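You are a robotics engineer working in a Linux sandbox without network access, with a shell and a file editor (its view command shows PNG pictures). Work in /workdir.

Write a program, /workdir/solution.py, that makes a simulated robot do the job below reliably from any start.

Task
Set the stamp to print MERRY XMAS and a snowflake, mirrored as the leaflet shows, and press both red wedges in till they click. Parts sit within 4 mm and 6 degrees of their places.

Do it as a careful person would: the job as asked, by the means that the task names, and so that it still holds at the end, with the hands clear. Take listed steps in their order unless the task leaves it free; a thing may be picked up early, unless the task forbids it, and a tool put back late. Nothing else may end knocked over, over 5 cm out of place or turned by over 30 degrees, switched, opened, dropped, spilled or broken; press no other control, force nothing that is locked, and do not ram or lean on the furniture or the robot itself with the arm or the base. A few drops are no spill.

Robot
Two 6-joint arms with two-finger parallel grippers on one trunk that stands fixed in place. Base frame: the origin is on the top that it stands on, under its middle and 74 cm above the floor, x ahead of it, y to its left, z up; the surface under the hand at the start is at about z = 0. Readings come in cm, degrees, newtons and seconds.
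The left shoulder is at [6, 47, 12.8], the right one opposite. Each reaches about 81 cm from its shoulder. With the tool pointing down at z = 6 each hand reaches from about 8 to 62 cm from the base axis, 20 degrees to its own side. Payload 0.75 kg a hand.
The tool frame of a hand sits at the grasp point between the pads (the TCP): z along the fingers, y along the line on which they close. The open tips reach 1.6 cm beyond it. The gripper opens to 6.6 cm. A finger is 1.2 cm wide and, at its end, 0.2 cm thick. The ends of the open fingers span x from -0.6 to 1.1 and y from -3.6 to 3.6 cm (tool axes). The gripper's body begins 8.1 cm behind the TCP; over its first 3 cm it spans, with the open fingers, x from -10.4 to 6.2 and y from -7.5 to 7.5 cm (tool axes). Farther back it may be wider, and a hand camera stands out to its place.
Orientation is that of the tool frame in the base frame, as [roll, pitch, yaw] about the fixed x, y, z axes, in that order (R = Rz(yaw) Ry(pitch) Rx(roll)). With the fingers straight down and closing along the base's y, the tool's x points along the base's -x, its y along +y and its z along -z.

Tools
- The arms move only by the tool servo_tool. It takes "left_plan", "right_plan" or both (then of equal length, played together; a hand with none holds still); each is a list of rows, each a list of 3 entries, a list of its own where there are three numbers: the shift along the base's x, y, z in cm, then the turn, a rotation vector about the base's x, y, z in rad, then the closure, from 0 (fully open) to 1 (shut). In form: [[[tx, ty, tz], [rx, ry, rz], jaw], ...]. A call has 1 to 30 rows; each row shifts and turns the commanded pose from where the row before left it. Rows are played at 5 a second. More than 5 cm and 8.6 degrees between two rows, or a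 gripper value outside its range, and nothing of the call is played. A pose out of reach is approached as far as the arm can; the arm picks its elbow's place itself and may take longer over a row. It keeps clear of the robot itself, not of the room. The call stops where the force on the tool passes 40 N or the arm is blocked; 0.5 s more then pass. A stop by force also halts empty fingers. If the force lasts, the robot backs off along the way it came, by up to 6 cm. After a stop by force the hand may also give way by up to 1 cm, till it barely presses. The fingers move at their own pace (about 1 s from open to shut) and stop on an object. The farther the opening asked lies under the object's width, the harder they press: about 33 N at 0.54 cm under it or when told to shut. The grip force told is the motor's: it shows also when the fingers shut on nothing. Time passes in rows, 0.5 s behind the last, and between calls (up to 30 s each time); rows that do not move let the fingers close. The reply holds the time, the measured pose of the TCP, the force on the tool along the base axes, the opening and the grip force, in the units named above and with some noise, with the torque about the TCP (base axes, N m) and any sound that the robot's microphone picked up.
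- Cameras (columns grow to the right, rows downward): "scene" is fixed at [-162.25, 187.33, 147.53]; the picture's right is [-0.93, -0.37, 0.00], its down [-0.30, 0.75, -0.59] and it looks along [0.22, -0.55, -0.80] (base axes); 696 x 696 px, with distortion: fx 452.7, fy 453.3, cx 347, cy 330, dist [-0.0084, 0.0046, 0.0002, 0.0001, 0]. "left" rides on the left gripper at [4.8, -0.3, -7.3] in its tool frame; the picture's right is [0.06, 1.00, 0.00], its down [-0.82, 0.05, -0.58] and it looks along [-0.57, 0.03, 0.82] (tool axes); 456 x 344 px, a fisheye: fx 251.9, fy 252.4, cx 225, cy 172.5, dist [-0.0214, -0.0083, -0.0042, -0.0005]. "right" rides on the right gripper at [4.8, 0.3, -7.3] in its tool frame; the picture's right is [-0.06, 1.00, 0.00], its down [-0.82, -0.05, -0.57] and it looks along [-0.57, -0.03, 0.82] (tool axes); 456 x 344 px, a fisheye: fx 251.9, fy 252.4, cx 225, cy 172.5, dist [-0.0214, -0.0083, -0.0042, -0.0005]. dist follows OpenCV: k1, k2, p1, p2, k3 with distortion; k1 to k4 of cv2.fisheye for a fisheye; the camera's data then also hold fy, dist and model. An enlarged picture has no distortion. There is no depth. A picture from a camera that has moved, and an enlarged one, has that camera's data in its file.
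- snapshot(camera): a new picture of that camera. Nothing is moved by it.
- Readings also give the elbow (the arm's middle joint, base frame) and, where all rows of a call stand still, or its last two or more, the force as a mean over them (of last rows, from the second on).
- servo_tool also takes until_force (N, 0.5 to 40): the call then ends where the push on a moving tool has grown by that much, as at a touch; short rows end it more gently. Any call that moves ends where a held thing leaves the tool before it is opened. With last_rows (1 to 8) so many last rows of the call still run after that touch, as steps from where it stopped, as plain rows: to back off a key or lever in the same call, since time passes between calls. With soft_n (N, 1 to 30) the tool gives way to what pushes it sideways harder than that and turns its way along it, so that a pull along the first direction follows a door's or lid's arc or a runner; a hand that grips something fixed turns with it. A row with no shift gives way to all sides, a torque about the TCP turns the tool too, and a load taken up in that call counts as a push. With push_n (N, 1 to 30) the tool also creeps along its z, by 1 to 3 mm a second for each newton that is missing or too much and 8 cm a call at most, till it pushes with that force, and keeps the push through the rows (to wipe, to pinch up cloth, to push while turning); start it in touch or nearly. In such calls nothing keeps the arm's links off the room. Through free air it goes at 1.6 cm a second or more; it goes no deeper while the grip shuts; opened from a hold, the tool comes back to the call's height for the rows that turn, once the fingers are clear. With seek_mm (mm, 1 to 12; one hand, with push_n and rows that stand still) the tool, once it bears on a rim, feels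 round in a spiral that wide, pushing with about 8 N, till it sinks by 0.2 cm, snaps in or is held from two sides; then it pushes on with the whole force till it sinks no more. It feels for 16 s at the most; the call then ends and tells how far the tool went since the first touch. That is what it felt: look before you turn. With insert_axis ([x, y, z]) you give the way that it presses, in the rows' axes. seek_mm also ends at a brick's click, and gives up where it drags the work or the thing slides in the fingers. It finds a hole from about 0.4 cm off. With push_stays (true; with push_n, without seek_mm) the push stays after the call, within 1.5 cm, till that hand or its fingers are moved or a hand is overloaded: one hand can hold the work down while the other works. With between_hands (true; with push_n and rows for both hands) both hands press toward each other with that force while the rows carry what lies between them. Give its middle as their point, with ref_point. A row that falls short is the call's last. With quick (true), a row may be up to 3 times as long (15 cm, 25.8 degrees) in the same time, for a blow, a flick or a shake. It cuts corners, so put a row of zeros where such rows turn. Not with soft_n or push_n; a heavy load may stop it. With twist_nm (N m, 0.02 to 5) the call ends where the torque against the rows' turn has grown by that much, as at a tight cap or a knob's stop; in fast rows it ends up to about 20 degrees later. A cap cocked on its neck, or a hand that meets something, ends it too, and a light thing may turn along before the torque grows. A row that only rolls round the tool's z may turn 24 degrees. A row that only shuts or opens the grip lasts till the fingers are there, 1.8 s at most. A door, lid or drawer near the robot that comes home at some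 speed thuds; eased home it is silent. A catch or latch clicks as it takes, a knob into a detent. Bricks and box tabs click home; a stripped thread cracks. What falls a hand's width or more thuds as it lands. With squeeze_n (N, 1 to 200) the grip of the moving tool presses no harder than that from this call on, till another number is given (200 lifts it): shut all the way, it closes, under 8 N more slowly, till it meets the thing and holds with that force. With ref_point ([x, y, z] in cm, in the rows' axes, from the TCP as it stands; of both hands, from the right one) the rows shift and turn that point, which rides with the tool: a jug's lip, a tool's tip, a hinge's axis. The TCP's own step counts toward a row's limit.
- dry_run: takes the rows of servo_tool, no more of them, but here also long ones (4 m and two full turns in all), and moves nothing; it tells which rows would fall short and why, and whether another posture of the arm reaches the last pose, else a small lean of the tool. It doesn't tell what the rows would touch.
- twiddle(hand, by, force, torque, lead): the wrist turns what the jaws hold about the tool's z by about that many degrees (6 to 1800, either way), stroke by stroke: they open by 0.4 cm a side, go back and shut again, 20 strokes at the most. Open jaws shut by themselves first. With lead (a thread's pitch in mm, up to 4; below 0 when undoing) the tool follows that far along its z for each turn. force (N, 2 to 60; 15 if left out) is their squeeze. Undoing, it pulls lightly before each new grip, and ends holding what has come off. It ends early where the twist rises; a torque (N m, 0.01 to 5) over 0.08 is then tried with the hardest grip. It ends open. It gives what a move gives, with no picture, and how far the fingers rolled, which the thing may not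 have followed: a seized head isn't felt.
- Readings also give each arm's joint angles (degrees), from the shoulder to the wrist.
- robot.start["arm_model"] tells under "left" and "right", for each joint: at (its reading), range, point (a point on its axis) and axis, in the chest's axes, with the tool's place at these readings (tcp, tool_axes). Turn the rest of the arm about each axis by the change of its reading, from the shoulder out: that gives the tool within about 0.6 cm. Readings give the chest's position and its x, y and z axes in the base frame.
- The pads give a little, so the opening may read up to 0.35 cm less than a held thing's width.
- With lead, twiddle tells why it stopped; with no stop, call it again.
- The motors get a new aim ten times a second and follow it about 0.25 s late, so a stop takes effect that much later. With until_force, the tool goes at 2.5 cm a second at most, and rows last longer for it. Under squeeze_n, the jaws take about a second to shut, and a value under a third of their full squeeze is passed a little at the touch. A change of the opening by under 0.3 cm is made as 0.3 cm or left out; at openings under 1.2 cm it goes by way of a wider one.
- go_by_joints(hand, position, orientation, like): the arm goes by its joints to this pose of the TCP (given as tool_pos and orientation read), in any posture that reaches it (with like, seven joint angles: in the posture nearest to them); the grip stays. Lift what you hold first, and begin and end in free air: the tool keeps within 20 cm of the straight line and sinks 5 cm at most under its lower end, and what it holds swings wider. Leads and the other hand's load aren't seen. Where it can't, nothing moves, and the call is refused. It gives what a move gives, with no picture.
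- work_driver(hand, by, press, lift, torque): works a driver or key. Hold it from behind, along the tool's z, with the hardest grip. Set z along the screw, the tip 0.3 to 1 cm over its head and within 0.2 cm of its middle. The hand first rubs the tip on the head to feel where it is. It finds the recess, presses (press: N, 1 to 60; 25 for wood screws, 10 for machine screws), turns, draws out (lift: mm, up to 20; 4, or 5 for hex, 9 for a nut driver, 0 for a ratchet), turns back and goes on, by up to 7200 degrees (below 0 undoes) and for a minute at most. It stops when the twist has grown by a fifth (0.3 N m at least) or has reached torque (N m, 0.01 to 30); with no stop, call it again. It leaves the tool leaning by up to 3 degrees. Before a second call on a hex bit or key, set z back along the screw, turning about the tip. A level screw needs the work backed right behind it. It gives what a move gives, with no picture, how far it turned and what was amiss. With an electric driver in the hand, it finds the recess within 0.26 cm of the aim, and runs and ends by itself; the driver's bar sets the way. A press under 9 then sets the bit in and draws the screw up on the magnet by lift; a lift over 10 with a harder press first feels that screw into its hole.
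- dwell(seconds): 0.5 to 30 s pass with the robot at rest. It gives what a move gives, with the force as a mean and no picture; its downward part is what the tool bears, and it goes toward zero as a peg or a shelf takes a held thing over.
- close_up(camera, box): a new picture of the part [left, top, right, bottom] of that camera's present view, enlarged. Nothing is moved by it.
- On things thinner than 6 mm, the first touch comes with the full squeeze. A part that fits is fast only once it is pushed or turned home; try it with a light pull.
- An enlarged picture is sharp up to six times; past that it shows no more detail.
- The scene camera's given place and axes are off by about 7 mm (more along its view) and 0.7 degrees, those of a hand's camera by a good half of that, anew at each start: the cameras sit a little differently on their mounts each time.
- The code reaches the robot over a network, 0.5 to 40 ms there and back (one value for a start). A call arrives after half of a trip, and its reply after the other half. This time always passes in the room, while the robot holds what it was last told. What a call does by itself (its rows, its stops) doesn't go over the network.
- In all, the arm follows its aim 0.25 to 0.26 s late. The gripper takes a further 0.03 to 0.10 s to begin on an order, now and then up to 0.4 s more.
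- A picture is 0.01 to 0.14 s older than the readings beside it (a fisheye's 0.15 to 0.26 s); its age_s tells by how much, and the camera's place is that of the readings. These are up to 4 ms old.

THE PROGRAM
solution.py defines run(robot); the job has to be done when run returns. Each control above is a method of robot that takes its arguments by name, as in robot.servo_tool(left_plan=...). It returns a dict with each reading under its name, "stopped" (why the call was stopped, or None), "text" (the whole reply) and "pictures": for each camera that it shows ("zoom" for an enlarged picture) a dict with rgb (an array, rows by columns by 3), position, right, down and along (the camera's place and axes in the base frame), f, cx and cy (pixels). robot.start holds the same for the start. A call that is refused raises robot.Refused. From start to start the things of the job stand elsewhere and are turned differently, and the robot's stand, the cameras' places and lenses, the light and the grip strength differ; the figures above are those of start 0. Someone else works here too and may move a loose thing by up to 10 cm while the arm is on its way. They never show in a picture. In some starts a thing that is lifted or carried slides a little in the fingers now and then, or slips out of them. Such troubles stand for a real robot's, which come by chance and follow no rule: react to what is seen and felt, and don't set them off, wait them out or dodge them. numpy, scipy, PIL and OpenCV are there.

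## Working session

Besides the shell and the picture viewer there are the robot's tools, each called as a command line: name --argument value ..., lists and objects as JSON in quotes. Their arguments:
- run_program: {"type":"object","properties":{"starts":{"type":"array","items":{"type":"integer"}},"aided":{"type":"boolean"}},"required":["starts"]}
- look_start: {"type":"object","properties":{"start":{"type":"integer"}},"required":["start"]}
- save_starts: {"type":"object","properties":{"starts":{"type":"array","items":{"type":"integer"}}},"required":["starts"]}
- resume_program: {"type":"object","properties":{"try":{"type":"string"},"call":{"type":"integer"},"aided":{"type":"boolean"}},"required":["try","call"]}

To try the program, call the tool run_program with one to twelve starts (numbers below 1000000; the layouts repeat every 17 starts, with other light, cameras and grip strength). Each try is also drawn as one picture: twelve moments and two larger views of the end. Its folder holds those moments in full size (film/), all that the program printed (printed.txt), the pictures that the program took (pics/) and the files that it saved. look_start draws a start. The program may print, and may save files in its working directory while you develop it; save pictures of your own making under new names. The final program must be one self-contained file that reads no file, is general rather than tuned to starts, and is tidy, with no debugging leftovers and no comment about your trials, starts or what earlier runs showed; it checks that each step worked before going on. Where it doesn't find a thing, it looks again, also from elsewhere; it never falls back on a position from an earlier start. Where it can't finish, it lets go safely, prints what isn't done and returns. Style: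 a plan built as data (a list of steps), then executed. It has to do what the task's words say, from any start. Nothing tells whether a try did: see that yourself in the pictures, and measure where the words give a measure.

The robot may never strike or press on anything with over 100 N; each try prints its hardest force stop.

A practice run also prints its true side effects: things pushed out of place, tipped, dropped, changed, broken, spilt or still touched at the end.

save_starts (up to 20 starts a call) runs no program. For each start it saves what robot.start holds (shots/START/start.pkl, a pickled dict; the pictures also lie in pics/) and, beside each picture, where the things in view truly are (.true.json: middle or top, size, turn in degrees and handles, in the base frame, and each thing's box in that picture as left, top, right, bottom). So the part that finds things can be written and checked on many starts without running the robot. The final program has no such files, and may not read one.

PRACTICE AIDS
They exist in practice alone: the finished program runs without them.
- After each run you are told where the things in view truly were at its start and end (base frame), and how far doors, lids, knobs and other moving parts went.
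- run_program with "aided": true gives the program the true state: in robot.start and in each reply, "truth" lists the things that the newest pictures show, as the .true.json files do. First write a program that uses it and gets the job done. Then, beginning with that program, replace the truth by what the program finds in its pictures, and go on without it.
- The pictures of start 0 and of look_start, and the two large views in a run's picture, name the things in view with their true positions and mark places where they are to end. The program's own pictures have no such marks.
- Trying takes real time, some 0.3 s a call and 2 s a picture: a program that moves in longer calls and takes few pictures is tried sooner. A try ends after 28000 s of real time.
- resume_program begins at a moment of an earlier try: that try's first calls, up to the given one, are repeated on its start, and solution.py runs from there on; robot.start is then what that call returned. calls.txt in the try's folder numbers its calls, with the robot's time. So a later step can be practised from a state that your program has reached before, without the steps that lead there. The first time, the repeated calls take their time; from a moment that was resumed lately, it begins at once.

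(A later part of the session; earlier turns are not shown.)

run_program --starts '[61,62,51,66,55,67]' --aided true

```text
start 61: the program ran to its end; ended at 2750 s after 2253 calls; force stops 0; side effects: none; picture: runs/027_start61/film.png
truly, at the start (base frame, cm): type holder middle [30.8, -24.3, 0.8], turned -85.0 degrees; letter m block middle [38.7, -13.6, 1.3], turned 164.0 degrees; letter e block middle [43.0, -13.3, 1.3], turned -95.0 degrees; letter r block middle [31.1, -34.1, 1.3], turned 4.0 degrees; letter y block middle [17.8, -15.7, 1.3], turned -107.0 degrees; letter x block middle [21.3, -23.5, 1.3], turned -166.0 degrees; letter m block middle [37.8, -38.9, 1.3], turned 81.0 degrees; letter a block middle [20.9, -30.2, 1.3], turned -68.0 degrees; letter s block middle [32.2, -9.2, 1.3], turned -122.0 degrees; snowflake block middle [16.2, -35.8, 1.3], turned 5.0 degrees; red wedge middle [42.4, -31.4, 0.7], turned -110.0 degrees; red wedge middle [28.2, -13.7, 0.7], turned 144.0 degrees; thick rainbow tag middle [40.5, 49.3, 2.3], turned -90.0 degrees; rainbow trimmings board middle [34.0, 46.0, 1.1], turned -90.0 degrees; sample card middle [43.5, 27.5, 0.5], turned -90.0 degrees; joy tag leaflet middle [62.6, 27.5, 13.3], turned -90.0 degrees
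truly, at the end (base frame, cm): type holder middle [30.8, -24.3, 0.8], turned -85.0 degrees; letter m block middle [33.3, -28.1, 1.9], turned -85.0 degrees; letter e block middle [33.2, -26.5, 1.9], turned -85.0 degrees; letter r block middle [33.1, -25.0, 1.9], turned -85.0 degrees; letter r block middle [33.0, -23.4, 1.9], turned -85.0 degrees; letter y block middle [32.9, -21.8, 1.9], turned -85.0 degrees; letter x block middle [28.9, -28.5, 1.9], turned 95.0 degrees; letter m block middle [28.8, -26.9, 1.9], turned -85.0 degrees; letter a block middle [28.7, -25.3, 1.9], turned -85.0 degrees; letter s block middle [28.6, -23.7, 1.9], turned 95.0 degrees; snowflake block middle [28.4, -22.2, 1.9], turned -85.0 degrees; red wedge middle [32.7, -20.1, 1.7], turned -85.0 degrees; red wedge middle [28.3, -20.4, 1.7], turned 95.0 degrees; thick rainbow tag middle [40.5, 49.3, 2.3], turned -90.0 degrees; rainbow trimmings board middle [34.0, 46.0, 1.1], turned -90.0 degrees; sample card middle [43.5, 27.5, 0.5], turned -90.0 degrees
DROP M holder call 85
While setting M in row 1: a part has slipped out.
   at call 87
While setting Y in row 1: a part is not where it was.
   at call 411
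DROP Y holder call 494
While setting Y in row 1: a part has slipped out.
   at call 496
DROP M table call 770
While setting M in row 2: a part has slipped out.
   at call 772
DROP A holder call 876
While setting A in row 2: a part has slipped out.
   at call 878
While setting * in row 2: the arm fell short.
   at call 1180
DROP wedge groove call 1407
While setting the wedge in row 1: a part has slipped out.
   at call 1409
While setting the wedge in row 1: the fingers missed a part.
   at call 1494
While setting the wedge in row 1: the fingers missed a part.
   at call 1582
While setting the wedge in row 1: the fingers missed a part.
   at call 1663
While setting the wedge in row 2: stopped in row 6 (right hand): the held thing left the tool.
   at call 1900
DROP wedge groove call 2001
While setting the wedge in row 2: a part has slipped out.
   at call 2003
While setting the wedge in row 2: the fingers missed a part.
   at call 2086
The stamp is set and locked.
time 2750.4 calls 2253 pics 605 cpu 194

start 62: the program ran to its end; ended at 1236 s after 1043 calls; force stops 0; side effects: none; picture: runs/027_start62/film.png
truly, at the start (base frame, cm): type holder middle [30.6, -16.5, 0.8], turned 84.0 degrees; letter m block middle [33.0, -2.1, 1.3], turned 133.0 degrees; letter e block middle [41.1, -15.0, 1.3], turned -127.0 degrees; letter r block middle [24.3, -31.7, 1.3], turned 140.0 degrees; letter r block middle [34.4, -30.7, 1.3], turned -43.0 degrees; letter y block middle [16.7, -18.1, 1.3], turned -172.0 degrees; letter x block middle [16.6, -7.2, 1.3], turned -19.0 degrees; letter m block middle [39.7, -34.2, 1.3], turned 136.0 degrees; letter a block middle [38.4, -1.6, 1.3], turned 64.0 degrees; letter s block middle [28.3, -2.7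, 1.3], turned 69.0 degrees; snowflake block middle [23.9, -26.6, 1.3], turned 133.0 degrees; red wedge middle [28.1, -45.7, 0.7], turned 114.0 degrees; red wedge middle [42.4, -20.6, 0.7], turned 35.0 degrees; thick rainbow tag middle [40.5, 49.3, 2.3], turned -90.0 degrees; rainbow trimmings board middle [34.0, 46.0, 1.1], turned -90.0 degrees; sample card middle [43.5, 27.5, 0.5], turned -90.0 degrees
truly, at the end (base frame, cm): type holder middle [30.6, -16.5, 0.8], turned 84.0 degrees; letter m block middle [33.0, -14.3, 1.9], turned 84.0 degrees; letter e block middle [28.6, -13.8, 1.9], turned 84.0 degrees; letter r block middle [28.5, -15.4, 1.9], turned 84.0 degrees; letter r block middle [28.3, -17.0, 1.9], turned 84.0 degrees; letter y block middle [28.1, -18.5, 1.9], turned 84.0 degrees; letter x block middle [33.2, -12.7, 1.9], turned -96.0 degrees; letter m block middle [28.8, -12.3, 1.9], turned 84.0 degrees; letter a block middle [32.8, -15.9, 1.9], turned 84.0 degrees; letter s block middle [32.7, -17.4, 1.9], turned 84.0 degrees; snowflake block middle [32.5, -19.0, 1.9], turned 84.0 degrees; red wedge middle [27.9, -20.3, 1.7], turned 84.0 degrees; red wedge middle [32.3, -20.7, 1.7], turned 84.0 degrees; thick rainbow tag middle [40.5, 49.3, 2.3], turned -90.0 degrees; rainbow trimmings board middle [34.0, 46.0, 1.1], turned -90.0 degrees; sample card middle [43.5, 27.5, 0.5], turned -90.0 degrees
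DROP Y table call 224
While setting Y in row 1: a part has slipped out.
   at call 226
DROP wedge groove call 625
While setting the wedge in row 1: a part has slipped out.
   at call 627
DROP wedge holder call 933
While setting the wedge in row 2: a part has slipped out.
   at call 935
The stamp is set and locked.
time 1236.4 calls 1043 pics 307 cpu 63

start 51: the program ran to its end; ended at 1623 s after 1475 calls; force stops 0; side effects: none; picture: runs/027_start51/film.png
truly, at the start (base frame, cm): type holder middle [18.3, -33.8, 0.8], turned -12.0 degrees; letter m block middle [39.5, -6.3, 1.3], turned 153.0 degrees; letter e block middle [36.5, -27.0, 1.3], turned 41.0 degrees; letter r block middle [41.6, -21.0, 1.3], turned 64.0 degrees; letter r block middle [28.0, -26.9, 1.3], turned -83.0 degrees; letter y block middle [25.6, -11.9, 1.3], turned 2.0 degrees; letter m block middle [24.4, -22.5, 1.3], turned 136.0 degrees; letter a block middle [28.6, -21.5, 1.3], turned -16.0 degrees; letter s block middle [35.7, -19.7, 1.3], turned 29.0 degrees; snowflake block middle [23.2, -50.4, 1.3], turned 142.0 degrees; red wedge middle [23.4, -42.6, 0.7], turned 118.0 degrees; red wedge middle [46.9, -18.3, 0.7], turned 160.0 degrees; thick rainbow tag middle [40.5, 49.3, 2.3], turned -90.0 degrees; rainbow trimmings board middle [34.0, 46.0, 1.1], turned -90.0 degrees; sample card middle [43.5, 27.5, 0.5], turned -90.0 degrees; joy tag leaflet middle [62.6, 27.5, 13.3], turned -90.0 degrees
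truly, at the end (base frame, cm): type holder middle [20.2, -30.4, 0.8], turned -30.0 degrees; letter m block middle [24.7, -30.5, 1.9], turned -31.0 degrees; letter e block middle [23.4, -29.7, 1.9], turned -31.0 degrees; letter r block middle [20.6, -28.1, 1.9], turned -31.0 degrees; letter r block middle [22.0, -28.9, 1.9], turned -31.0 degrees; letter y block middle [19.3, -27.3, 1.9], turned -31.0 degrees; letter x block middle [22.5, -34.3, 1.9], turned -30.0 degrees; letter m block middle [21.2, -33.5, 1.9], turned -30.0 degrees; letter a block middle [19.8, -32.7, 1.9], turned -30.0 degrees; letter s block middle [18.4, -31.9, 1.9], turned -30.0 degrees; snowflake block middle [17.0, -31.1, 1.9], turned 150.0 degrees; red wedge middle [17.8, -26.4, 1.7], turned -30.0 degrees; red wedge middle [15.6, -30.2, 1.7], turned -31.0 degrees; thick rainbow tag middle [40.5, 49.3, 2.3], turned -90.0 degrees; rainbow trimmings board middle [34.0, 46.0, 1.1], turned -90.0 degrees; sample card middle [43.5, 27.5, 0.5], turned -90.0 degrees
DROP M holder call 138
While setting M in row 1: a part has slipped out.
   at call 140
DROP * holder call 837
While setting * in row 2: a part has slipped out.
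   at call 839
DROP wedge holder call 1225
While setting the wedge in row 2: a part has slipped out.
   at call 1227
The stamp is set and locked.
time 1622.8 calls 1475 pics 390 cpu 86

start 66: the program ran to its end; ended at 1984 s after 1740 calls; force stops 0; side effects: none; picture: runs/027_start66/film.png
truly, at the start (base frame, cm): type holder middle [12.8, -6.7, 0.8], turned 85.0 degrees; letter m block middle [32.9, -4.9, 1.3], turned -9.0 degrees; letter e block middle [32.5, -13.8, 1.3], turned 151.0 degrees; letter r block middle [42.2, -17.6, 1.3], turned 30.0 degrees; letter y block middle [29.0, -22.9, 1.3], turned -63.0 degrees; letter x block middle [37.2, -18.0, 1.3], turned -67.0 degrees; letter m block middle [21.9, -24.3, 1.3], turned 162.0 degrees; letter a block middle [39.1, -32.8, 1.3], turned 82.0 degrees; letter s block middle [34.5, -28.7, 1.3], turned -106.0 degrees; snowflake block middle [34.0, -42.1, 1.3], turned -142.0 degrees; red wedge middle [46.6, -13.0, 0.7], turned -45.0 degrees; red wedge middle [27.1, -35.1, 0.7], turned -124.0 degrees; thick rainbow tag middle [40.5, 49.3, 2.3], turned -90.0 degrees; rainbow trimmings board middle [34.0, 46.0, 1.1], turned -90.0 degrees; sample card middle [43.5, 27.5, 0.5], turned -90.0 degrees; joy tag leaflet middle [62.6, 27.5, 13.3], turned -90.0 degrees
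truly, at the end (base frame, cm): type holder middle [16.0, -8.4, 0.8], turned 103.0 degrees; letter m block middle [13.0, -5.0, 1.9], turned 103.0 degrees; letter e block middle [13.3, -6.6, 1.9], turned 103.0 degrees; letter r block middle [14.0, -9.7, 1.9], turned 103.0 degrees; letter r block middle [13.7, -8.1, 1.9], turned 103.0 degrees; letter y block middle [14.3, -11.2, 1.9], turned 103.0 degrees; letter x block middle [17.2, -4.1, 1.9], turned -77.0 degrees; letter m block middle [17.6, -5.6, 1.9], turned 103.0 degrees; letter a block middle [18.0, -7.1, 1.9], turned 103.0 degrees; letter s block middle [18.3, -8.7, 1.9], turned -77.0 degrees; snowflake block middle [18.7, -10.2, 1.9], turned -77.0 degrees; red wedge middle [19.0, -11.9, 1.7], turned -78.0 degrees; red wedge middle [14.8, -12.9, 1.7], turned -78.0 degrees; thick rainbow tag middle [40.5, 49.3, 2.3], turned -90.0 degrees; rainbow trimmings board middle [34.0, 46.0, 1.1], turned -90.0 degrees; sample card middle [43.5, 27.5, 0.5], turned -90.0 degrees
DROP M table call 140
While setting M in row 1: a part has slipped out.
   at call 142
DROP R holder call 345
While setting R in row 1: a part has slipped out.
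   at call 347
DROP M table call 805
While setting M in row 2: a part has slipped out.
   at call 807
DROP A holder call 975
While setting A in row 2: a part has slipped out.
   at call 977
DROP wedge table call 1355
While setting the wedge in row 1: a part has slipped out.
   at call 1357
DROP wedge groove call 1570
While setting the wedge in row 2: a part has slipped out.
   at call 1572
The stamp is set and locked.
time 1983.9 calls 1740 pics 449 cpu 115

start 55: the program ran to its end; ended at 1378 s after 1146 calls; force stops 0; side effects: none; picture: runs/027_start55/film.png
truly, at the start (base frame, cm): type holder middle [39.2, -19.7, 0.8], turned -74.0 degrees; letter m block middle [14.4, -35.8, 1.3], turned 140.0 degrees; letter e block middle [22.5, -15.1, 1.3], turned -143.0 degrees; letter r block middle [23.7, -2.1, 1.3], turned 51.0 degrees; letter y block middle [30.2, -19.4, 1.3], turned 44.0 degrees; letter x block middle [26.0, -6.7, 1.3], turned 134.0 degrees; letter m block middle [39.1, -39.9, 1.3], turned 18.0 degrees; letter a block middle [43.2, -9.6, 1.3], turned 71.0 degrees; letter s block middle [30.0, -11.6, 1.3], turned 110.0 degrees; snowflake block middle [19.2, -22.6, 1.3], turned -166.0 degrees; red wedge middle [27.6, -25.0, 0.7], turned 144.0 degrees; red wedge middle [26.7, -32.6, 0.7], turned -179.0 degrees; gold joy topper middle [25.5, 9.0, 2.5], turned -90.0 degrees; burgundy trimmings board middle [34.0, 9.0, 1.1], turned -90.0 degrees; thick burgundy tag middle [40.5, 5.7, 2.3], turned -90.0 degrees; gold jewel middle [33.0, 13.0, 2.5], turned -90.0 degrees
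truly, at the end (base frame, cm): type holder middle [39.2, -19.7, 0.8], turned -74.0 degrees; letter m block middle [42.4, -22.9, 1.9], turned -74.0 degrees; letter e block middle [42.0, -21.4, 1.9], turned -74.0 degrees; letter r block middle [41.1, -18.4, 1.9], turned -74.0 degrees; letter r block middle [41.5, -19.9, 1.9], turned -74.0 degrees; letter y block middle [40.6, -16.8, 1.9], turned -74.0 degrees; letter x block middle [38.1, -24.1, 1.9], turned -74.0 degrees; letter m block middle [37.7, -22.6, 1.9], turned -74.0 degrees; letter a block middle [37.3, -21.1, 1.9], turned -74.0 degrees; letter s block middle [36.8, -19.6, 1.9], turned -74.0 degrees; snowflake block middle [36.4, -18.1, 1.9], turned 106.0 degrees; red wedge middle [40.2, -15.2, 1.7], turned -74.0 degrees; red wedge middle [36.0, -16.4, 1.7], turned -74.0 degrees; rainbow trimmings board middle [34.0, 46.0, 1.1], turned -90.0 degrees; thick rainbow tag middle [40.5, 49.3, 2.3], turned -90.0 degrees; sample card middle [43.5, 27.5, 0.5], turned -90.0 degrees
DROP A groove call 410
While setting A in row 2: a part has slipped out.
   at call 412
DROP wedge table call 813
While setting the wedge in row 1: a part has slipped out.
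   at call 815
DROP wedge table call 1040
While setting the wedge in row 2: a part has slipped out.
   at call 1043
The stamp is set and locked.
time 1378.0 calls 1146 pics 332 cpu 62

start 67: the program ran to its end; ended at 2096 s after 1720 calls; force stops 0; side effects: none; picture: runs/027_start67/film.png
truly, at the start (base frame, cm): type holder middle [10.3, -19.9, 0.8], turned 179.0 degrees; letter m block middle [41.5, -47.6, 1.3], turned -71.0 degrees; letter e block middle [32.2, -3.5, 1.3], turned -52.0 degrees; letter r block middle [34.1, -21.1, 1.3], turned -161.0 degrees; letter r block middle [29.4, -42.2, 1.3], turned 88.0 degrees; letter y block middle [34.1, -35.0, 1.3], turned -112.0 degrees; letter x block middle [20.6, -2.2, 1.3], turned -14.0 degrees; letter m block middle [44.1, -31.9, 1.3], turned -137.0 degrees; letter a block middle [27.4, -10.9, 1.3], turned -3.0 degrees; letter s block middle [22.1, -40.1, 1.3], turned -140.0 degrees; snowflake block middle [19.7, -28.5, 1.3], turned 147.0 degrees; red wedge middle [28.5, -19.0, 0.7], turned -141.0 degrees; red wedge middle [39.1, -30.9, 0.7], turned -50.0 degrees; thick rainbow tag middle [40.5, 49.3, 2.3], turned -90.0 degrees; rainbow trimmings board middle [34.0, 46.0, 1.1], turned -90.0 degrees; sample card middle [43.5, 27.5, 0.5], turned -90.0 degrees
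truly, at the end (base frame, cm): type holder middle [10.3, -20.0, 0.8], turned 179.0 degrees; letter m block middle [7.9, -17.8, 1.9], turned 179.0 degrees; letter e block middle [7.9, -22.2, 1.9], turned 179.0 degrees; letter r block middle [9.4, -22.2, 1.9], turned 179.0 degrees; letter r block middle [11.0, -22.2, 1.9], turned 179.0 degrees; letter y block middle [12.6, -22.2, 1.9], turned 179.0 degrees; letter x block middle [6.3, -17.7, 1.9], turned 179.0 degrees; letter m block middle [6.3, -22.2, 1.9], turned 179.0 degrees; letter a block middle [9.5, -17.8, 1.9], turned 179.0 degrees; letter s block middle [11.1, -17.8, 1.9], turned 179.0 degrees; snowflake block middle [12.7, -17.8, 1.9], turned 179.0 degrees; red wedge middle [14.3, -22.2, 1.7], turned 0.0 degrees; red wedge middle [14.4, -17.8, 1.7], turned -1.0 degrees; thick rainbow tag middle [40.5, 49.3, 2.3], turned -90.0 degrees; rainbow trimmings board middle [34.0, 46.0, 1.1], turned -90.0 degrees; sample card middle [43.5, 27.5, 0.5], turned -90.0 degrees
DROP E holder call 118
While setting E in row 1: a part has slipped out.
   at call 120
DROP Y holder call 397
While setting Y in row 1: a part has slipped out.
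   at call 399
While setting X in row 2: stopped in row 5 (right hand): the held thing left the tool.
   at call 598
DROP X table call 824
While setting X in row 2: a part has slipped out.
   at call 826
DROP S holder call 1099
While setting S in row 2: a part has slipped out.
   at call 1101
DROP wedge table call 1492
While setting the wedge in row 1: a part has slipped out.
   at call 1495
The stamp is set and locked.
time 2095.9 calls 1720 pics 455 cpu 115
```

```bash
cd /workdir && wc -l src/*.py && cat dev/build.sh && cat src/00_head.py src/10_math.py src/20_view.py
```

```text
   26 src/00_head.py
   78 src/10_math.py
  183 src/20_view.py
  138 src/30_models.py
  156 src/35_find.py
  266 src/40_arm.py
  113 src/50_room.py
  229 src/60_scout.py
  159 src/65_grips.py
  218 src/70_hand.py
  186 src/80_job.py
 1752 total
#!/bin/bash
# build.sh [exp.py] : dev build;  build.sh final : clean build
cd /workdir
cat src/*.py > main.py
if [ "$1" = final ]; then grep -v '# DEBUG$' main.py > solution.py
elif [ -n "$1" ]; then (cat main.py; echo; echo "job_run = dev_run = run"; cat dev/dbg.py $1) > solution.py
else (cat main.py; echo; echo "dev_run = run"; cat dev/dbg.py) > solution.py; fi
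python3 -m py_compile solution.py && wc -l main.py
"""Sets a stamp to print MERRY XMAS and a snowflake, and locks both rows with the red wedges."""
import itertools
from collections import Counter, namedtuple
from copy import copy
from functools import partial

import cv2
import numpy as np
from numpy.lib.stride_tricks import sliding_window_view
from scipy.ndimage import gaussian_filter1d
from scipy.optimize import least_squares
from scipy.signal import detrend
from scipy.spatial import ConvexHull
from scipy.spatial.transform import Rotation

BLOCK_SIZE, BODY_SIZE = (1.58, 1.98, 2.5), (1.58, 1.98, 2.3)
BODY_TOP, PAD_TOP, FACE_HEIGHT, PAD_HALF = 2.2, 2.28, 2.4, (0.74, 0.945)
WEDGE_SIZE = (1.4, 2.0, 2.0)
HOLDER_SIZE, HOLDER_TOP, FLOOR = (11.8, 8.6, 1.6), 1.6, 0.6
ROW_Y = (2.2, -2.2)
WEDGE = "wedge"
LINES = ("MERRY", "XMAS*")          # as the holder's rows print them; * is the snowflake
SIGNS = [sign for line in LINES for sign in (*line, WEDGE)]
FIRST_X, WEDGE_X = 3.95, -3.99      # where along a row its first block and its wedge sit


# ---------------------------------------------------------------- poses

inv = np.linalg.inv
norm = np.linalg.norm


def pose_of(rotation=np.eye(3), position=(0, 0, 0)):
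    pose = np.eye(4)
    pose[:3, :3], pose[:3, 3] = rotation, position
    return pose


def shift(x, y, z):
    return pose_of(position=(x, y, z))


def raised(pose, by):
    return shift(0, 0, by) @ pose


def turn(axis, degrees):
    return pose_of(Rotation.from_euler(axis, degrees, degrees=True).as_matrix())


def small_move(step):
    """The pose given by a shift and a rotation vector."""
    return pose_of(Rotation.from_rotvec(step[3:]).as_matrix(), step[:3])


def move_of(pose):
    """The inverse of small_move."""
    return np.r_[pose[:3, 3], Rotation.from_matrix(pose[:3, :3]).as_rotvec()]


def gap_between(pose, goal):
    """Shift and rotation vector, in the outer frame's axes, from pose to goal."""
    return np.r_[goal[:3, 3] - pose[:3, 3], Rotation.from_matrix(goal[:3, :3] @ pose[:3, :3].T).as_rotvec()]


def is_like(pose, other):
    gap = gap_between(pose, other)
    return norm(gap[:2]) < 3 and norm(gap[3:]) < 0.08


def apply(pose, points):
    return np.asarray(points, float) @ pose[:3, :3].T + pose[:3, 3]


def from_axes(axes, position):
    """A pose from three roughly orthonormal axes."""
    left, _, right = np.linalg.svd(np.array(axes, float).T)
    return pose_of(left @ right, position)


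def unit(vectors):
    return vectors / (norm(vectors, axis=-1, keepdims=True) + 1e-12)


def yaw_of(pose):
    return np.degrees(np.arctan2(pose[1, 0], pose[0, 0]))


def tilt_of(pose):
    return np.degrees(np.arccos(np.clip(pose[2, 2], -1, 1)))


def on_table(x, y, yaw):
    return shift(x, y, 0) @ turn("z", yaw)


def levelled(pose):
    return on_table(pose[0, 3], pose[1, 3], yaw_of(pose))


def wrapped(degrees, period=360):
    return (degrees + period / 2) % period - period / 2


# ---------------------------------------------------------------- pictures

class Lens:
    """The optics that took a picture."""

    def __init__(self, picture):
        self.f = picture["f"]
        self.scale = np.array([self.f, picture.get("fy", self.f)])
        self.centre = np.array([picture["cx"], picture["cy"]])
        self.size = np.array(picture["rgb"].shape[1::-1])
        self.dist = picture["dist"] if picture.get("model") == "fisheye" else None

    def project(self, points):
        """Pixels of points given in the camera's frame."""
        if self.dist is None:
            flat = points[..., :2] / np.maximum(points[..., 2:], 1e-3)
        else:
            radius = norm(points[..., :2], axis=-1, keepdims=True) + 1e-9
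            angle = np.minimum(np.arctan2(radius, points[..., 2:]), 1.35)
            flat = points[..., :2] / radius * angle * (1 + sum(k * angle ** (2 * i + 2) for i, k in enumerate(self.dist)))
        return flat * self.scale + self.centre


class View:
    """One picture of the hand camera, its colours balanced on the table. Places are given in the base frame."""

    def __init__(self, picture, balance, camera, fingers):
        self.lens, self.camera, self.fingers = Lens(picture), camera, fingers
        self.eye, self.to_camera = camera[:3, 3], inv(camera)
        self.rgb = cv2.GaussianBlur(picture["rgb"].astype(np.float32), (0, 0), 0.7) * np.float32(balance)

    def project(self, points):
        return self.lens.project(apply(self.to_camera, points))

    def per_cm(self, points):
        return self.lens.f / np.median(norm(points - self.eye, axis=-1))

    def shows(self, points, solids=(), margin=5):
        """Which points are in the picture, and hidden neither by the fingers nor by these convex solids."""
        pixels = self.project(points)
        shown = np.all((pixels > margin) & (pixels < self.lens.size - 1 - margin), -1)
        for corners in (*self.fingers, *solids):
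            planes = ConvexHull(corners).equations
            rate = (points - self.eye) @ planes[:, :3].T + 1e-12
            share = -(planes[:, :3] @ self.eye + planes[:, 3]) / rate
            shown &= np.where(rate < 0, share, 0).max(-1) >= np.where(rate > 0, share, 1).min(-1)
        return shown

    def sample(self, pixels):
        maps = np.float32(pixels).reshape(len(pixels), -1, 2)
        return cv2.remap(self.rgb, maps, None, cv2.INTER_LINEAR).reshape(pixels.shape[:-1] + (3,))

    def plan_view(self, frame, half, per_cm):
        """The picture redrawn on the x-y plane of a frame, rows along y, and the place of each of its pixels."""
        ticks = np.arange(-round(half * per_cm), round(half * per_cm) + 1) / per_cm
        x, y = np.meshgrid(ticks, ticks)
        points = apply(frame, np.stack([x, y, 0 * x], -1))
        return self.sample(self.project(points)), points


def table_balance(picture):
    """Colour gains that make the table a neutral mid grey."""
    rgb = picture["rgb"][5:110, 60:-60].reshape(-1, 3).astype(float)
    return 110 / np.median(rgb, 0)


def is_red(rgb):
    return (rgb[..., 0] > 1.75 * rgb[..., 1] + 6) & (rgb[..., 1] < 1.35 * rgb[..., 2] + 8)


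def is_wood(rgb):
    """The colours of a block: its wooden body and its salmon pad."""
    return (rgb[..., 0] > 1.38 * rgb[..., 2] + 4) & ~is_red(rgb)


def is_grey(rgb):
    return (rgb[..., 1] > 42) & (abs(rgb[..., 0] - rgb[..., 2]) < 0.2 * rgb[..., 1] + 3)


# An edge is sought in one mix of the colours, which falls on leaving the known side of the edge.
# Edges of the holder's grey top may rise or fall; there the first one from the inside counts.
GREY, RED, PAD, WOOD = range(4)
EDGE_MIX = np.array([[0.3, 0.4, 0.3], [1, -0.5, -0.5], [1, 0, 0], [1, 0, -1]])
EDGE_STRENGTH = np.array([2.0, 2.0, 3.5, 1.5])


def edge_table(points, tangents, outward, kind):
    """Edge samples as rows: point, tangent, direction out of the known side, kind."""
    points = np.asarray(points, float)
    rest = [np.broadcast_to(a, points.shape) for a in (tangents, outward)]
    return np.c_[points, rest[0], rest[1], np.full(len(points), kind)]


def moved_edges(pose, edges):
    return np.c_[apply(pose, edges[:, :3]), edges[:, 3:6] @ pose[:3, :3].T, edges[:, 6:9] @ pose[:3, :3].T, edges[:, 9]]


def find_edges(view, pose, edges, reach):
    """Where the picture shows each edge sample: pixel, normal, and whether it was found."""
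    points = apply(pose, edges[:, :3])
    pixels, per_cm = view.project(points), view.per_cm(points)
    tangent = unit(view.project(apply(pose, edges[:, :3] + 0.01 * edges[:, 3:6])) - pixels)
    normal = tangent[:, ::-1] * [-1, 1]
    outward = view.project(apply(pose, edges[:, :3] + 0.01 * edges[:, 6:9])) - pixels
    normal *= np.sign((normal * outward).sum(1))[:, None]
    span = max(2.0, round(reach * per_cm))
    across = np.arange(-span - 3, span + 3.1, 0.5)
    along = np.linspace(-1, 1, 5) * np.clip(0.04 * per_cm, 1, 3)
    profile = view.sample(pixels[:, None, None] + normal[:, None, None] * across[:, None, None]
                          + tangent[:, None, None] * along[:, None]).mean(2)
    kind = edges[:, 9].astype(int)
    fall = -gaussian_filter1d((profile * EDGE_MIX[kind][:, None]).sum(2), 1.5, axis=1, order=1, mode="nearest") * 2
    fall[kind == GREY] = abs(fall[kind == GREY])
    inner = fall[:, 5:-5]
    peaks = (inner >= fall[:, 4:-6]) & (inner > fall[:, 6:-4]) & (inner > EDGE_STRENGTH[kind][:, None])
    strength = np.where(peaks, inner, 0)
    first = (strength > 0.3 * strength.max(1, keepdims=True)).argmax(1)
    best = np.where(kind == GREY, first, strength.argmax(1)) + 5
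    rows = np.arange(len(edges))
    before, peak, after = (fall[rows, best + i] for i in (-1, 0, 1))
    offset = across[best] + 0.25 * (before - after) / np.minimum(before - 2 * peak + after, -1e-6)
    inside, outside = profile[rows, best - 5], profile[rows, best + 5]
    warmth_falls = outside[:, 0] - outside[:, 2] < 0.6 * (inside[:, 0] - inside[:, 2])
    colour_fits = np.choose(kind, [is_grey(inside) & ~is_wood(outside), is_red(inside),
                                   inside[:, 0] > np.maximum(1.25 * inside[:, 2], 1.5 * outside[:, 0]),
                                   is_wood(inside) & warmth_falls])
    return pixels + normal * offset[:, None], normal, peaks.any(1) & colour_fits


Fit = namedtuple("Fit", "pose spread support found")
NUDGE = 1e-4
NUDGES = [small_move(NUDGE * step) for step in np.eye(6)]


def fit_pose(view, guess, edges_from, slack, reaches, solids=()):
    """Fits a model's pose to the edges in a picture.

    edges_from(eye) gives the model's edges as seen from a point of its frame; slack holds the standard deviations
    (cm, rad) of the guess in its own axes. The result tells the pose, its standard deviations, and the share and
    the number of the edge samples in sight that were found.
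    """
    pose, failed = guess, Fit(guess, np.array(slack), 0.0, 0)
    prior = np.diag(1 / np.asarray(slack, float) ** 2)
    for reach in reaches:
        edges = edges_from(apply(inv(pose), view.eye))
        edges = edges[view.shows(apply(pose, edges[:, :3]), solids)]
        if len(edges) < 8:
            return failed
        found, normal, good = find_edges(view, pose, edges, reach)
        points, found, normal = edges[good, :3], found[good], normal[good]
        if len(points) < 8:
            return failed
        per_cm = view.per_cm(apply(pose, points))
        scale = max(reach / 4, 0.5 / per_cm)

        def misses(trial):
            return ((view.project(apply(trial, points)) - found) * normal).sum(1) / per_cm

        for _ in range(3):
            miss = misses(pose)
            slope = np.stack([(misses(pose @ nudge) - miss) / NUDGE for nudge in NUDGES], 1)
            weight = 1 / (1 + (miss / scale) ** 2) ** 2 / (0.02 ** 2 + (1 / per_cm) ** 2)
            information = slope.T @ (slope * weight[:, None]) + prior
            pose = pose @ small_move(-np.linalg.solve(information, slope.T @ (weight * miss)
                                                      + prior @ move_of(inv(guess) @ pose)))
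    close = (abs(misses(pose)) < 0.02 + 0.8 / per_cm).sum()
    return Fit(pose, np.sqrt(np.diag(inv(information))), close / len(edges), close)


def best_fit(fits):
    return max(fits, key=lambda fit: fit.support * fit.found)


def first_good(fits, support):
    """The first fit with that support, or else the best."""
    poor = []
    for fit in fits:
        if fit.support >= support:
            return fit
        poor.append(fit)
    return best_fit(poor)
```

```bash
cd /workdir && cat src/30_models.py src/35_find.py
```

```text
# ---------------------------------------------------------------- shapes of the parts

def rectangle_edges(x0, x1, y0, y1, z, kind, known_inside=True, spacing=0.3):
    corners = np.array([[x0, y0, z], [x1, y0, z], [x1, y1, z], [x0, y1, z]], float)
    sides = []
    for start, end in zip(corners, np.roll(corners, -1, 0)):
        length, tangent = norm(end - start), unit(end - start)
        inset = min(0.45, 0.3 * length) if length > 3 else 0.15
        at = np.linspace(inset, length - inset, max(int(length / spacing), 9 if length > 1 else 2))
        outward = np.cross(tangent, [0, 0, 1]) * (1 if known_inside else -1)
        sides.append(edge_table(start + at[:, None] * tangent, tangent, outward, kind))
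    return np.vstack(sides)


def box_outline(half, radius, centre, eye, kind, grazing=0.0):
    """The outline of a box with rounded edges as seen from eye, without the faces seen at a slope under grazing."""
    core, eye = np.array(half) - radius, eye - centre
    beyond = core + grazing * (abs(eye) - core).max()
    sides = []
    for axis, sign_a, sign_b in itertools.product(range(3), (1, -1), (1, -1)):
        a, b = (axis + 1) % 3, (axis + 2) % 3
        if (sign_a * eye[a] > beyond[a]) != (sign_b * eye[b] > beyond[b]):
            points = np.zeros((12, 3))
            points[:, axis] = np.linspace(-0.85, 0.85, 12) * core[axis]
            points[:, a], points[:, b] = sign_a * core[a], sign_b * core[b]
            outward = unit(np.cross(np.eye(3)[axis], points[0] - eye))
            outward *= np.sign(outward @ points[0])
            sides.append(edge_table(points + radius * outward + centre, np.eye(3)[axis], outward, kind))
    return np.vstack(sides)


def box_corners(pose, size, margin=0.0):
    """The corners of a box whose frame lies under its middle."""
    signs = np.array(list(itertools.product((-1, 1), repeat=3)))
    return apply(pose, signs * (np.array(size) / 2 + margin) + [0, 0, size[2] / 2])


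def snowflake_lines():
    lines = []
    for angle in np.radians(90 + 60 * np.arange(6)):
        def heading(by):
            return np.array([np.cos(angle + by), np.sin(angle + by)])
        lines.append([(0, 0), 0.635 * heading(0)])
        for root, length in ((0.253, 0.19), (0.43, 0.138)):
            fork = root * heading(0)
            lines.append([fork + length * heading(0.8), fork, fork + length * heading(-0.8)])
    return lines


class Glyph:
    """The raised, mirrored sign on a block, drawn in round-ended strokes."""

    def __init__(self, lines, half_width=0.124, reversible=False):
        self.strokes = np.array([pair for line in lines for pair in zip(line, line[1:])], float)
        self.half_width, self.reversible = half_width, reversible
        points, normals = [], []
        for start, end in self.strokes:
            tangent = unit(end - start)
            side = tangent[::-1] * [-1, 1]
            rim = [(start + at * tangent, sign * side)
                   for at in np.arange(0.04, norm(end - start), 0.09) for sign in (1, -1)]
            rim += [(tip, sign * tangent * np.cos(a) + side * np.sin(a))
                    for tip, sign in ((start, -1), (end, 1)) for a in (-0.8, 0, 0.8)]
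            points += [point + half_width * normal for point, normal in rim]
            normals += [normal for _, normal in rim]
        points, normals = np.array(points), np.array(normals)
        free = self.distance(points + 0.09 * normals) > 0.08
        self.rim, self.normals = points[free], normals[free]

    def distance(self, points):
        start, run = self.strokes[:, 0], self.strokes[:, 1] - self.strokes[:, 0]
        share = np.clip(((points[:, None] - start) * run).sum(2) / (run * run).sum(1), 0, 1)
        return norm(points[:, None] - start - share[..., None] * run, axis=2).min(1) - self.half_width

    def edges(self, eye):
        """The sign's outline against the pad: the foot of the walls that face the eye, the top of the others."""
        facing = ((eye[:2] - self.rim) * self.normals).sum(1) > 0
        points = np.c_[self.rim, np.where(facing, PAD_TOP, BLOCK_SIZE[2])]
        normals = np.c_[self.normals, np.zeros(len(points))]
        beside = points + 0.06 * normals
        sight = (eye - beside) / (eye - beside)[:, 2:]
        backdrop = beside - sight * (beside[:, 2:] - PAD_TOP)
        clear = np.all(abs(backdrop[:, :2]) < PAD_HALF, 1)
        for height in np.linspace(0, BLOCK_SIZE[2] - PAD_TOP, 3):
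            clear &= self.distance((backdrop + height * sight)[:, :2]) > 0.03
        return edge_table(points, np.cross(normals, [0, 0, 1]), -normals, PAD)[clear]


GLYPHS = {
    "M": Glyph([[(-0.5, -0.69), (-0.5, 0.69), (0, -0.2), (0.5, 0.69), (0.5, -0.69)]]),
    "E": Glyph([[(-0.395, 0.69), (0.395, 0.69), (0.395, -0.69), (-0.395, -0.69)], [(0.395, 0), (-0.245, 0)]]),
    "R": Glyph([[(0.395, -0.69), (0.395, 0.69), (-0.18, 0.69), (-0.395, 0.48), (-0.395, 0.185), (-0.18, -0.025),
                 (0.395, -0.025)], [(-0.05, -0.025), (-0.435, -0.69)]]),
    "Y": Glyph([[(-0.495, 0.69), (0, 0), (0.495, 0.69)], [(0, 0), (0, -0.69)]]),
    "X": Glyph([[(-0.445, -0.69), (0.445, 0.69)], [(-0.445, 0.69), (0.445, -0.69)]], reversible=True),
    "A": Glyph([[(-0.5, -0.69), (0, 0.69), (0.5, -0.69)], [(-0.345, -0.255), (0.345, -0.255)]]),
    "S": Glyph([[(-0.385, 0.5), (-0.19, 0.69), (0.19, 0.69), (0.385, 0.5), (0.385, 0.275), (0.27, 0.125), (-0.27, -0.125),
                 (-0.385, -0.275), (-0.385, -0.5), (-0.19, -0.69), (0.19, -0.69), (0.385, -0.5)]], reversible=True),
    "*": Glyph(snowflake_lines(), half_width=0.045, reversible=True),
}


def turns_alike(sign):
    """The turns of a block at which its sign looks the same though its body does not."""
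    return (0, 60, 120) if sign == "*" else (0,)


def block_edges(sign, eye):
    """A block's edges in its own frame: origin under its middle, the sign upright along y."""
    half = np.array([*BLOCK_SIZE[:2], BODY_TOP]) / 2
    body = box_outline(half, 0.06, np.array([0, 0, half[2]]), eye, WOOD)
    pad = rectangle_edges(-PAD_HALF[0], PAD_HALF[0], -PAD_HALF[1], PAD_HALF[1], PAD_TOP, WOOD)
    sight = eye - pad[:, :3]
    overhangs = -(sight * pad[:, 6:9]).sum(1) > 0.4 * sight[:, 2]
    return np.vstack([GLYPHS[sign].edges(eye), body[body[:, 2] < BODY_TOP - 0.15], pad[overhangs]])


def plain_box_edges(size, kind, eye, grazing=0.0):
    half = np.array(size) / 2
    return box_outline(half, 0.13 if kind == RED else 0.06, np.array([0, 0, half[2]]), eye, kind, grazing)


HOLDER_EDGES = np.vstack(
    [rectangle_edges(-5.907, 5.907, -4.305, 4.305, HOLDER_TOP, GREY, spacing=0.45),
     rectangle_edges(-5.657, -5.257, -3.3, 3.3, HOLDER_TOP, RED)]
    + [rectangle_edges(-4.93, 4.93, y - 1.185, y + 1.185, HOLDER_TOP, GREY, known_inside=False) for y in ROW_Y])
PAD_EDGES = np.vstack([edge_table([(-3.456, y + d, FLOOR) for d in np.linspace(-0.7, 0.7, 8)], (0, 1, 0), (1, 0, 0), RED)
                       for y in ROW_Y])


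def holder_edges(eye):
    """The holder's edges in its own frame: origin under its middle, the red bar towards -x."""
    points = PAD_EDGES[:, :3]
    at_top = points + (eye - points) * (HOLDER_TOP - FLOOR) / (eye[2] - FLOOR)
    in_sight = (at_top[:, 0] > -4.6) & (abs(abs(at_top[:, 1]) - ROW_Y[0]) < 0.95)
    return np.vstack([HOLDER_EDGES, PAD_EDGES[in_sight]])


# ---------------------------------------------------------------- finding things in a picture

PLAN_SCALE = 12                                        # pixels per cm of a picture redrawn from above
LOOSE = (2, 2, 2, 0.1, 0.1, 0.1)                       # slack of a fit: nothing known
LEVEL = (0.4, 0.4, 0.15, 0.01, 0.01, 0.15)             # slack of a fit: resting on the table
FINE, COARSE = (0.12, 0.07, 0.05), (0.4, 0.25, 0.12, 0.06)


def peaks_of(scores, places, least, spacing):
    """Indices of the best scores, no two of them nearer than spacing."""
    left, peaks = np.flatnonzero(scores > least), []
    while len(left):
        peaks.append(left[scores[left].argmax()])
        left = left[norm(places[left] - places[peaks[-1]], axis=1) > spacing]
    return peaks


def find_holder(view, centre, half, slack, contents=()):
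    """Looks for the red bar and fits the holder, with these solids in it, beside it. Gives the best fit, or None."""
    image, places = view.plan_view(shift(*centre[:2], HOLDER_TOP), half, PLAN_SCALE)
    red = is_red(image).astype(np.float32)
    x, y = np.mgrid[-45:46, -45:46][::-1] / PLAN_SCALE
    yaws, scores = np.arange(0, 360, 4), []
    for yaw in np.radians(yaws):
        across, along = x * np.cos(yaw) + y * np.sin(yaw), abs(y * np.cos(yaw) - x * np.sin(yaw))
        bar = (abs(across) < 0.17) & (along < 3.2)
        beside = ((across < -0.35) & (across > -0.7) | (abs(across) < 0.3) & (along > 3.45)) & (along < 3.75)
        scores.append(cv2.filter2D(red, -1, np.float32(bar / bar.sum() - beside / beside.sum())).ravel())
    scores, places, fits = np.array(scores), places.reshape(-1, 3), []
    for peak in peaks_of(scores.max(0), places, 0.4, 4)[:2]:
        for yaw in yaws[scores[:, peak].argmax()] + np.array([0, 180]):
            guess = on_table(*places[peak, :2], yaw)
            sight = unit(apply(inv(guess), view.eye))
            for by, nearer in itertools.product((-3, 0, 3), (-slack[2] / 2, 0, slack[2] / 2)):
                pose = guess @ shift(*(nearer * sight)) @ turn("z", by) @ shift(5.457, 0, 0)
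                fits.append(fit_pose(view, pose, holder_edges, slack, COARSE, [apply(pose, solid) for solid in contents]))
    fits = [fit for fit in fits if fit.support > 0.6 and fit.found > 70 and tilt_of(fit.pose) < 15]
    return best_fit(fits) if fits else None


class SignReader:
    """Finds the faces of blocks by correlating the picture with each sign at each turn."""

    RADIUS, YAWS = 14, np.arange(0, 360, 7.5)

    def __init__(self):
        y, x = np.mgrid[-self.RADIUS:self.RADIUS + 1, -self.RADIUS:self.RADIUS + 1].reshape(2, -1) / PLAN_SCALE
        grids = [np.c_[x * np.cos(a) + y * np.sin(a), y * np.cos(a) - x * np.sin(a)] for a in np.radians(self.YAWS)]
        self.masks = np.float32([np.all(abs(grid) < np.array(PAD_HALF) - 0.03, 1) for grid in grids])
        patterns = np.float32([[np.tanh((glyph.distance(grid) - 0.02) / 0.07) for grid in grids]
                               for glyph in GLYPHS.values()]) * self.masks
        patterns -= self.masks * (patterns.sum(2) / self.masks.sum(1))[..., None]
        self.patterns = unit(patterns)

    def find(self, view, frame, half, least=0.6):
        """(score, sign, pose) of each block whose face lies near the middle of the frame's x-y plane."""
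        image, places = view.plan_view(frame, half + self.RADIUS / PLAN_SCALE, PLAN_SCALE)
        inner = np.s_[self.RADIUS:-self.RADIUS, self.RADIUS:-self.RADIUS]
        share = cv2.blur(is_wood(image).astype(np.float32), (19, 19))[inner]
        rows, columns = np.nonzero((share > 0.25) & (share < 0.93))
        if not len(rows):
            return []
        windows = sliding_window_view(image[..., 0] - 0.5 * image[..., 2], (2 * self.RADIUS + 1,) * 2)
        patches, places = windows[rows, columns].reshape(len(rows), -1), places[inner][rows, columns]
        variance = patches ** 2 @ self.masks.T - (patches @ self.masks.T) ** 2 / self.masks.sum(1)
        scores = np.stack([patches @ patterns.T / np.sqrt(np.maximum(variance, 0) + 25 * self.masks.sum(1))
                           for patterns in self.patterns], 1)
        blocks = []
        for peak in peaks_of(scores.max((1, 2)), places, least, 1.35):
            sign, yaw = np.unravel_index(scores[peak].argmax(), scores[peak].shape)
            pose = pose_of(frame[:3, :3], places[peak]) @ turn("z", self.YAWS[yaw]) @ shift(0, 0, -FACE_HEIGHT)
            blocks.append((scores[peak].max(), list(GLYPHS)[sign], pose))
        return blocks


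def find_leaflet(view):
    """A frame on the line where the leaflet stands on the table, x pointing away from the robot, or None."""
    image, places = view.plan_view(shift(55, -25, 0), 24, 4)
    paper = (image[..., 0] > 135) & (image[..., 0] > image[..., 2] + 5) & ~is_wood(image) & ~is_red(image)
    paper &= view.shows(places)
    rows = np.flatnonzero(paper.any(1))
    front = places[rows, paper[rows].argmax(1)]
    if len(front) < 30:
        return None
    lines = [on_table(x, y, yaw) for x, y, _ in front[::3] for yaw in range(-30, 31)]
    votes = [(abs(apply(inv(line), front)[:, 0]) < 0.35).sum() for line in lines]
    return lines[np.argmax(votes)] if max(votes) >= 30 else None


def level_slack(pose):
    """LEVEL in the axes of a thing that lies on any of its sides."""
    return np.sqrt(np.reshape(LEVEL, (2, 3)) ** 2 @ pose[:3, :3] ** 2).ravel()


def turned_about_middle(size, rotation):
    return shift(0, 0, size[2] / 2) @ rotation @ shift(0, 0, -size[2] / 2)


def outline_of(points):
    hull = cv2.convexHull(np.float32(points[:, :2]))
    moments = cv2.moments(hull)
    return hull, moments["m00"], np.array([moments["m10"], moments["m01"]]) / (moments["m00"] + 1e-9)


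def find_boxes(view, centre, half, sign, solids=()):
    """The parts of this kind that lie on the table, on whichever side, beside these solids; found by their outline."""
    part, parts = Part(sign, None), []
    size = part.body_size
    image, places = view.plan_view(shift(*centre[:2], 1), half + 2, PLAN_SCALE)
    coloured = np.uint8((is_red if sign == WEDGE else is_wood)(image) & view.shows(places, solids))
    count, labels = cv2.connectedComponents(cv2.morphologyEx(coloured, cv2.MORPH_OPEN, np.ones((3, 3))))
    for label in range(1, count):
        outline, area, middle = outline_of(places[labels == label])
        if not 2 < area < 12 or abs(middle - centre[:2]).max() > half:
            continue
        if not view.shows(np.c_[outline[:, 0], np.ones(len(outline))], margin=8).all():
            continue
        trials = []
        for rest in (np.eye(4), turn("y", 90), turn("x", 90)):
            height = abs(rest[2, :3]) @ size
            guesses = []
            for yaw in range(0, 180, 6):
                pose = on_table(*middle, yaw) @ shift(0, 0, height / 2) @ rest @ shift(0, 0, -size[2] / 2)
                corners = box_corners(pose, size, -0.06)
                model, model_area, model_middle = outline_of(
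                    view.eye + (corners - view.eye) * (1 - view.eye[2]) / (corners[:, 2:] - view.eye[2]))
                shared = cv2.intersectConvexConvex(outline, np.float32(model + middle - model_middle))[0]
                guesses.append((shared / (area + model_area - shared), shift(*(middle - model_middle), 0) @ pose))
            overlap, guess = max(guesses, key=lambda guess: guess[0])
            if overlap > 0.75:
                trials.append(part.fit(view, guess, level_slack(guess), (0.2, *FINE), solids))
        trials = [fit for fit in trials if fit.support > 0.5 and fit.found > 28]
        parts += [Part(sign, max(trials, key=lambda fit: fit.support).pose)] if trials else []
    return parts


def rib_contrast(view, pose):
    """How strongly the three ribs show on the top of a wedge at this pose; None where that face is not in sight."""
    x, y = np.meshgrid(np.linspace(-0.45, 0.45, 19), np.linspace(-0.74, 0.74, 75))
    points = apply(pose, np.stack([x, y, 0 * x + WEDGE_SIZE[2] + 0.035], -1))
    if unit(view.eye - points[37, 9]) @ pose[:3, 2] < -0.12 or not view.shows(points).all():
        return None
    thirds = view.sample(view.project(points)).mean(1).reshape(3, 25, 3)
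    thirds = detrend(thirds, axis=1) / thirds[..., 0].mean()
    alike = min(np.mean(a * b) for a, b in itertools.combinations(thirds, 2))
    return np.sqrt(max(alike, 0))


def ink_share(view, pose):
    """How much of what shows of the sign's place on a block at this pose is black."""
    x, y = np.meshgrid(np.linspace(-0.45, 0.45, 10), np.linspace(-0.7, 0.7, 15))
    points = apply(pose, np.stack([x, y, 0 * x + BLOCK_SIZE[2] - 0.07], -1))
    shown = view.shows(points, [box_corners(pose, BODY_SIZE, 0.03)])
    return (view.sample(view.project(points)).max(-1) < 38)[shown].sum() / max(shown.sum(), 50)
```

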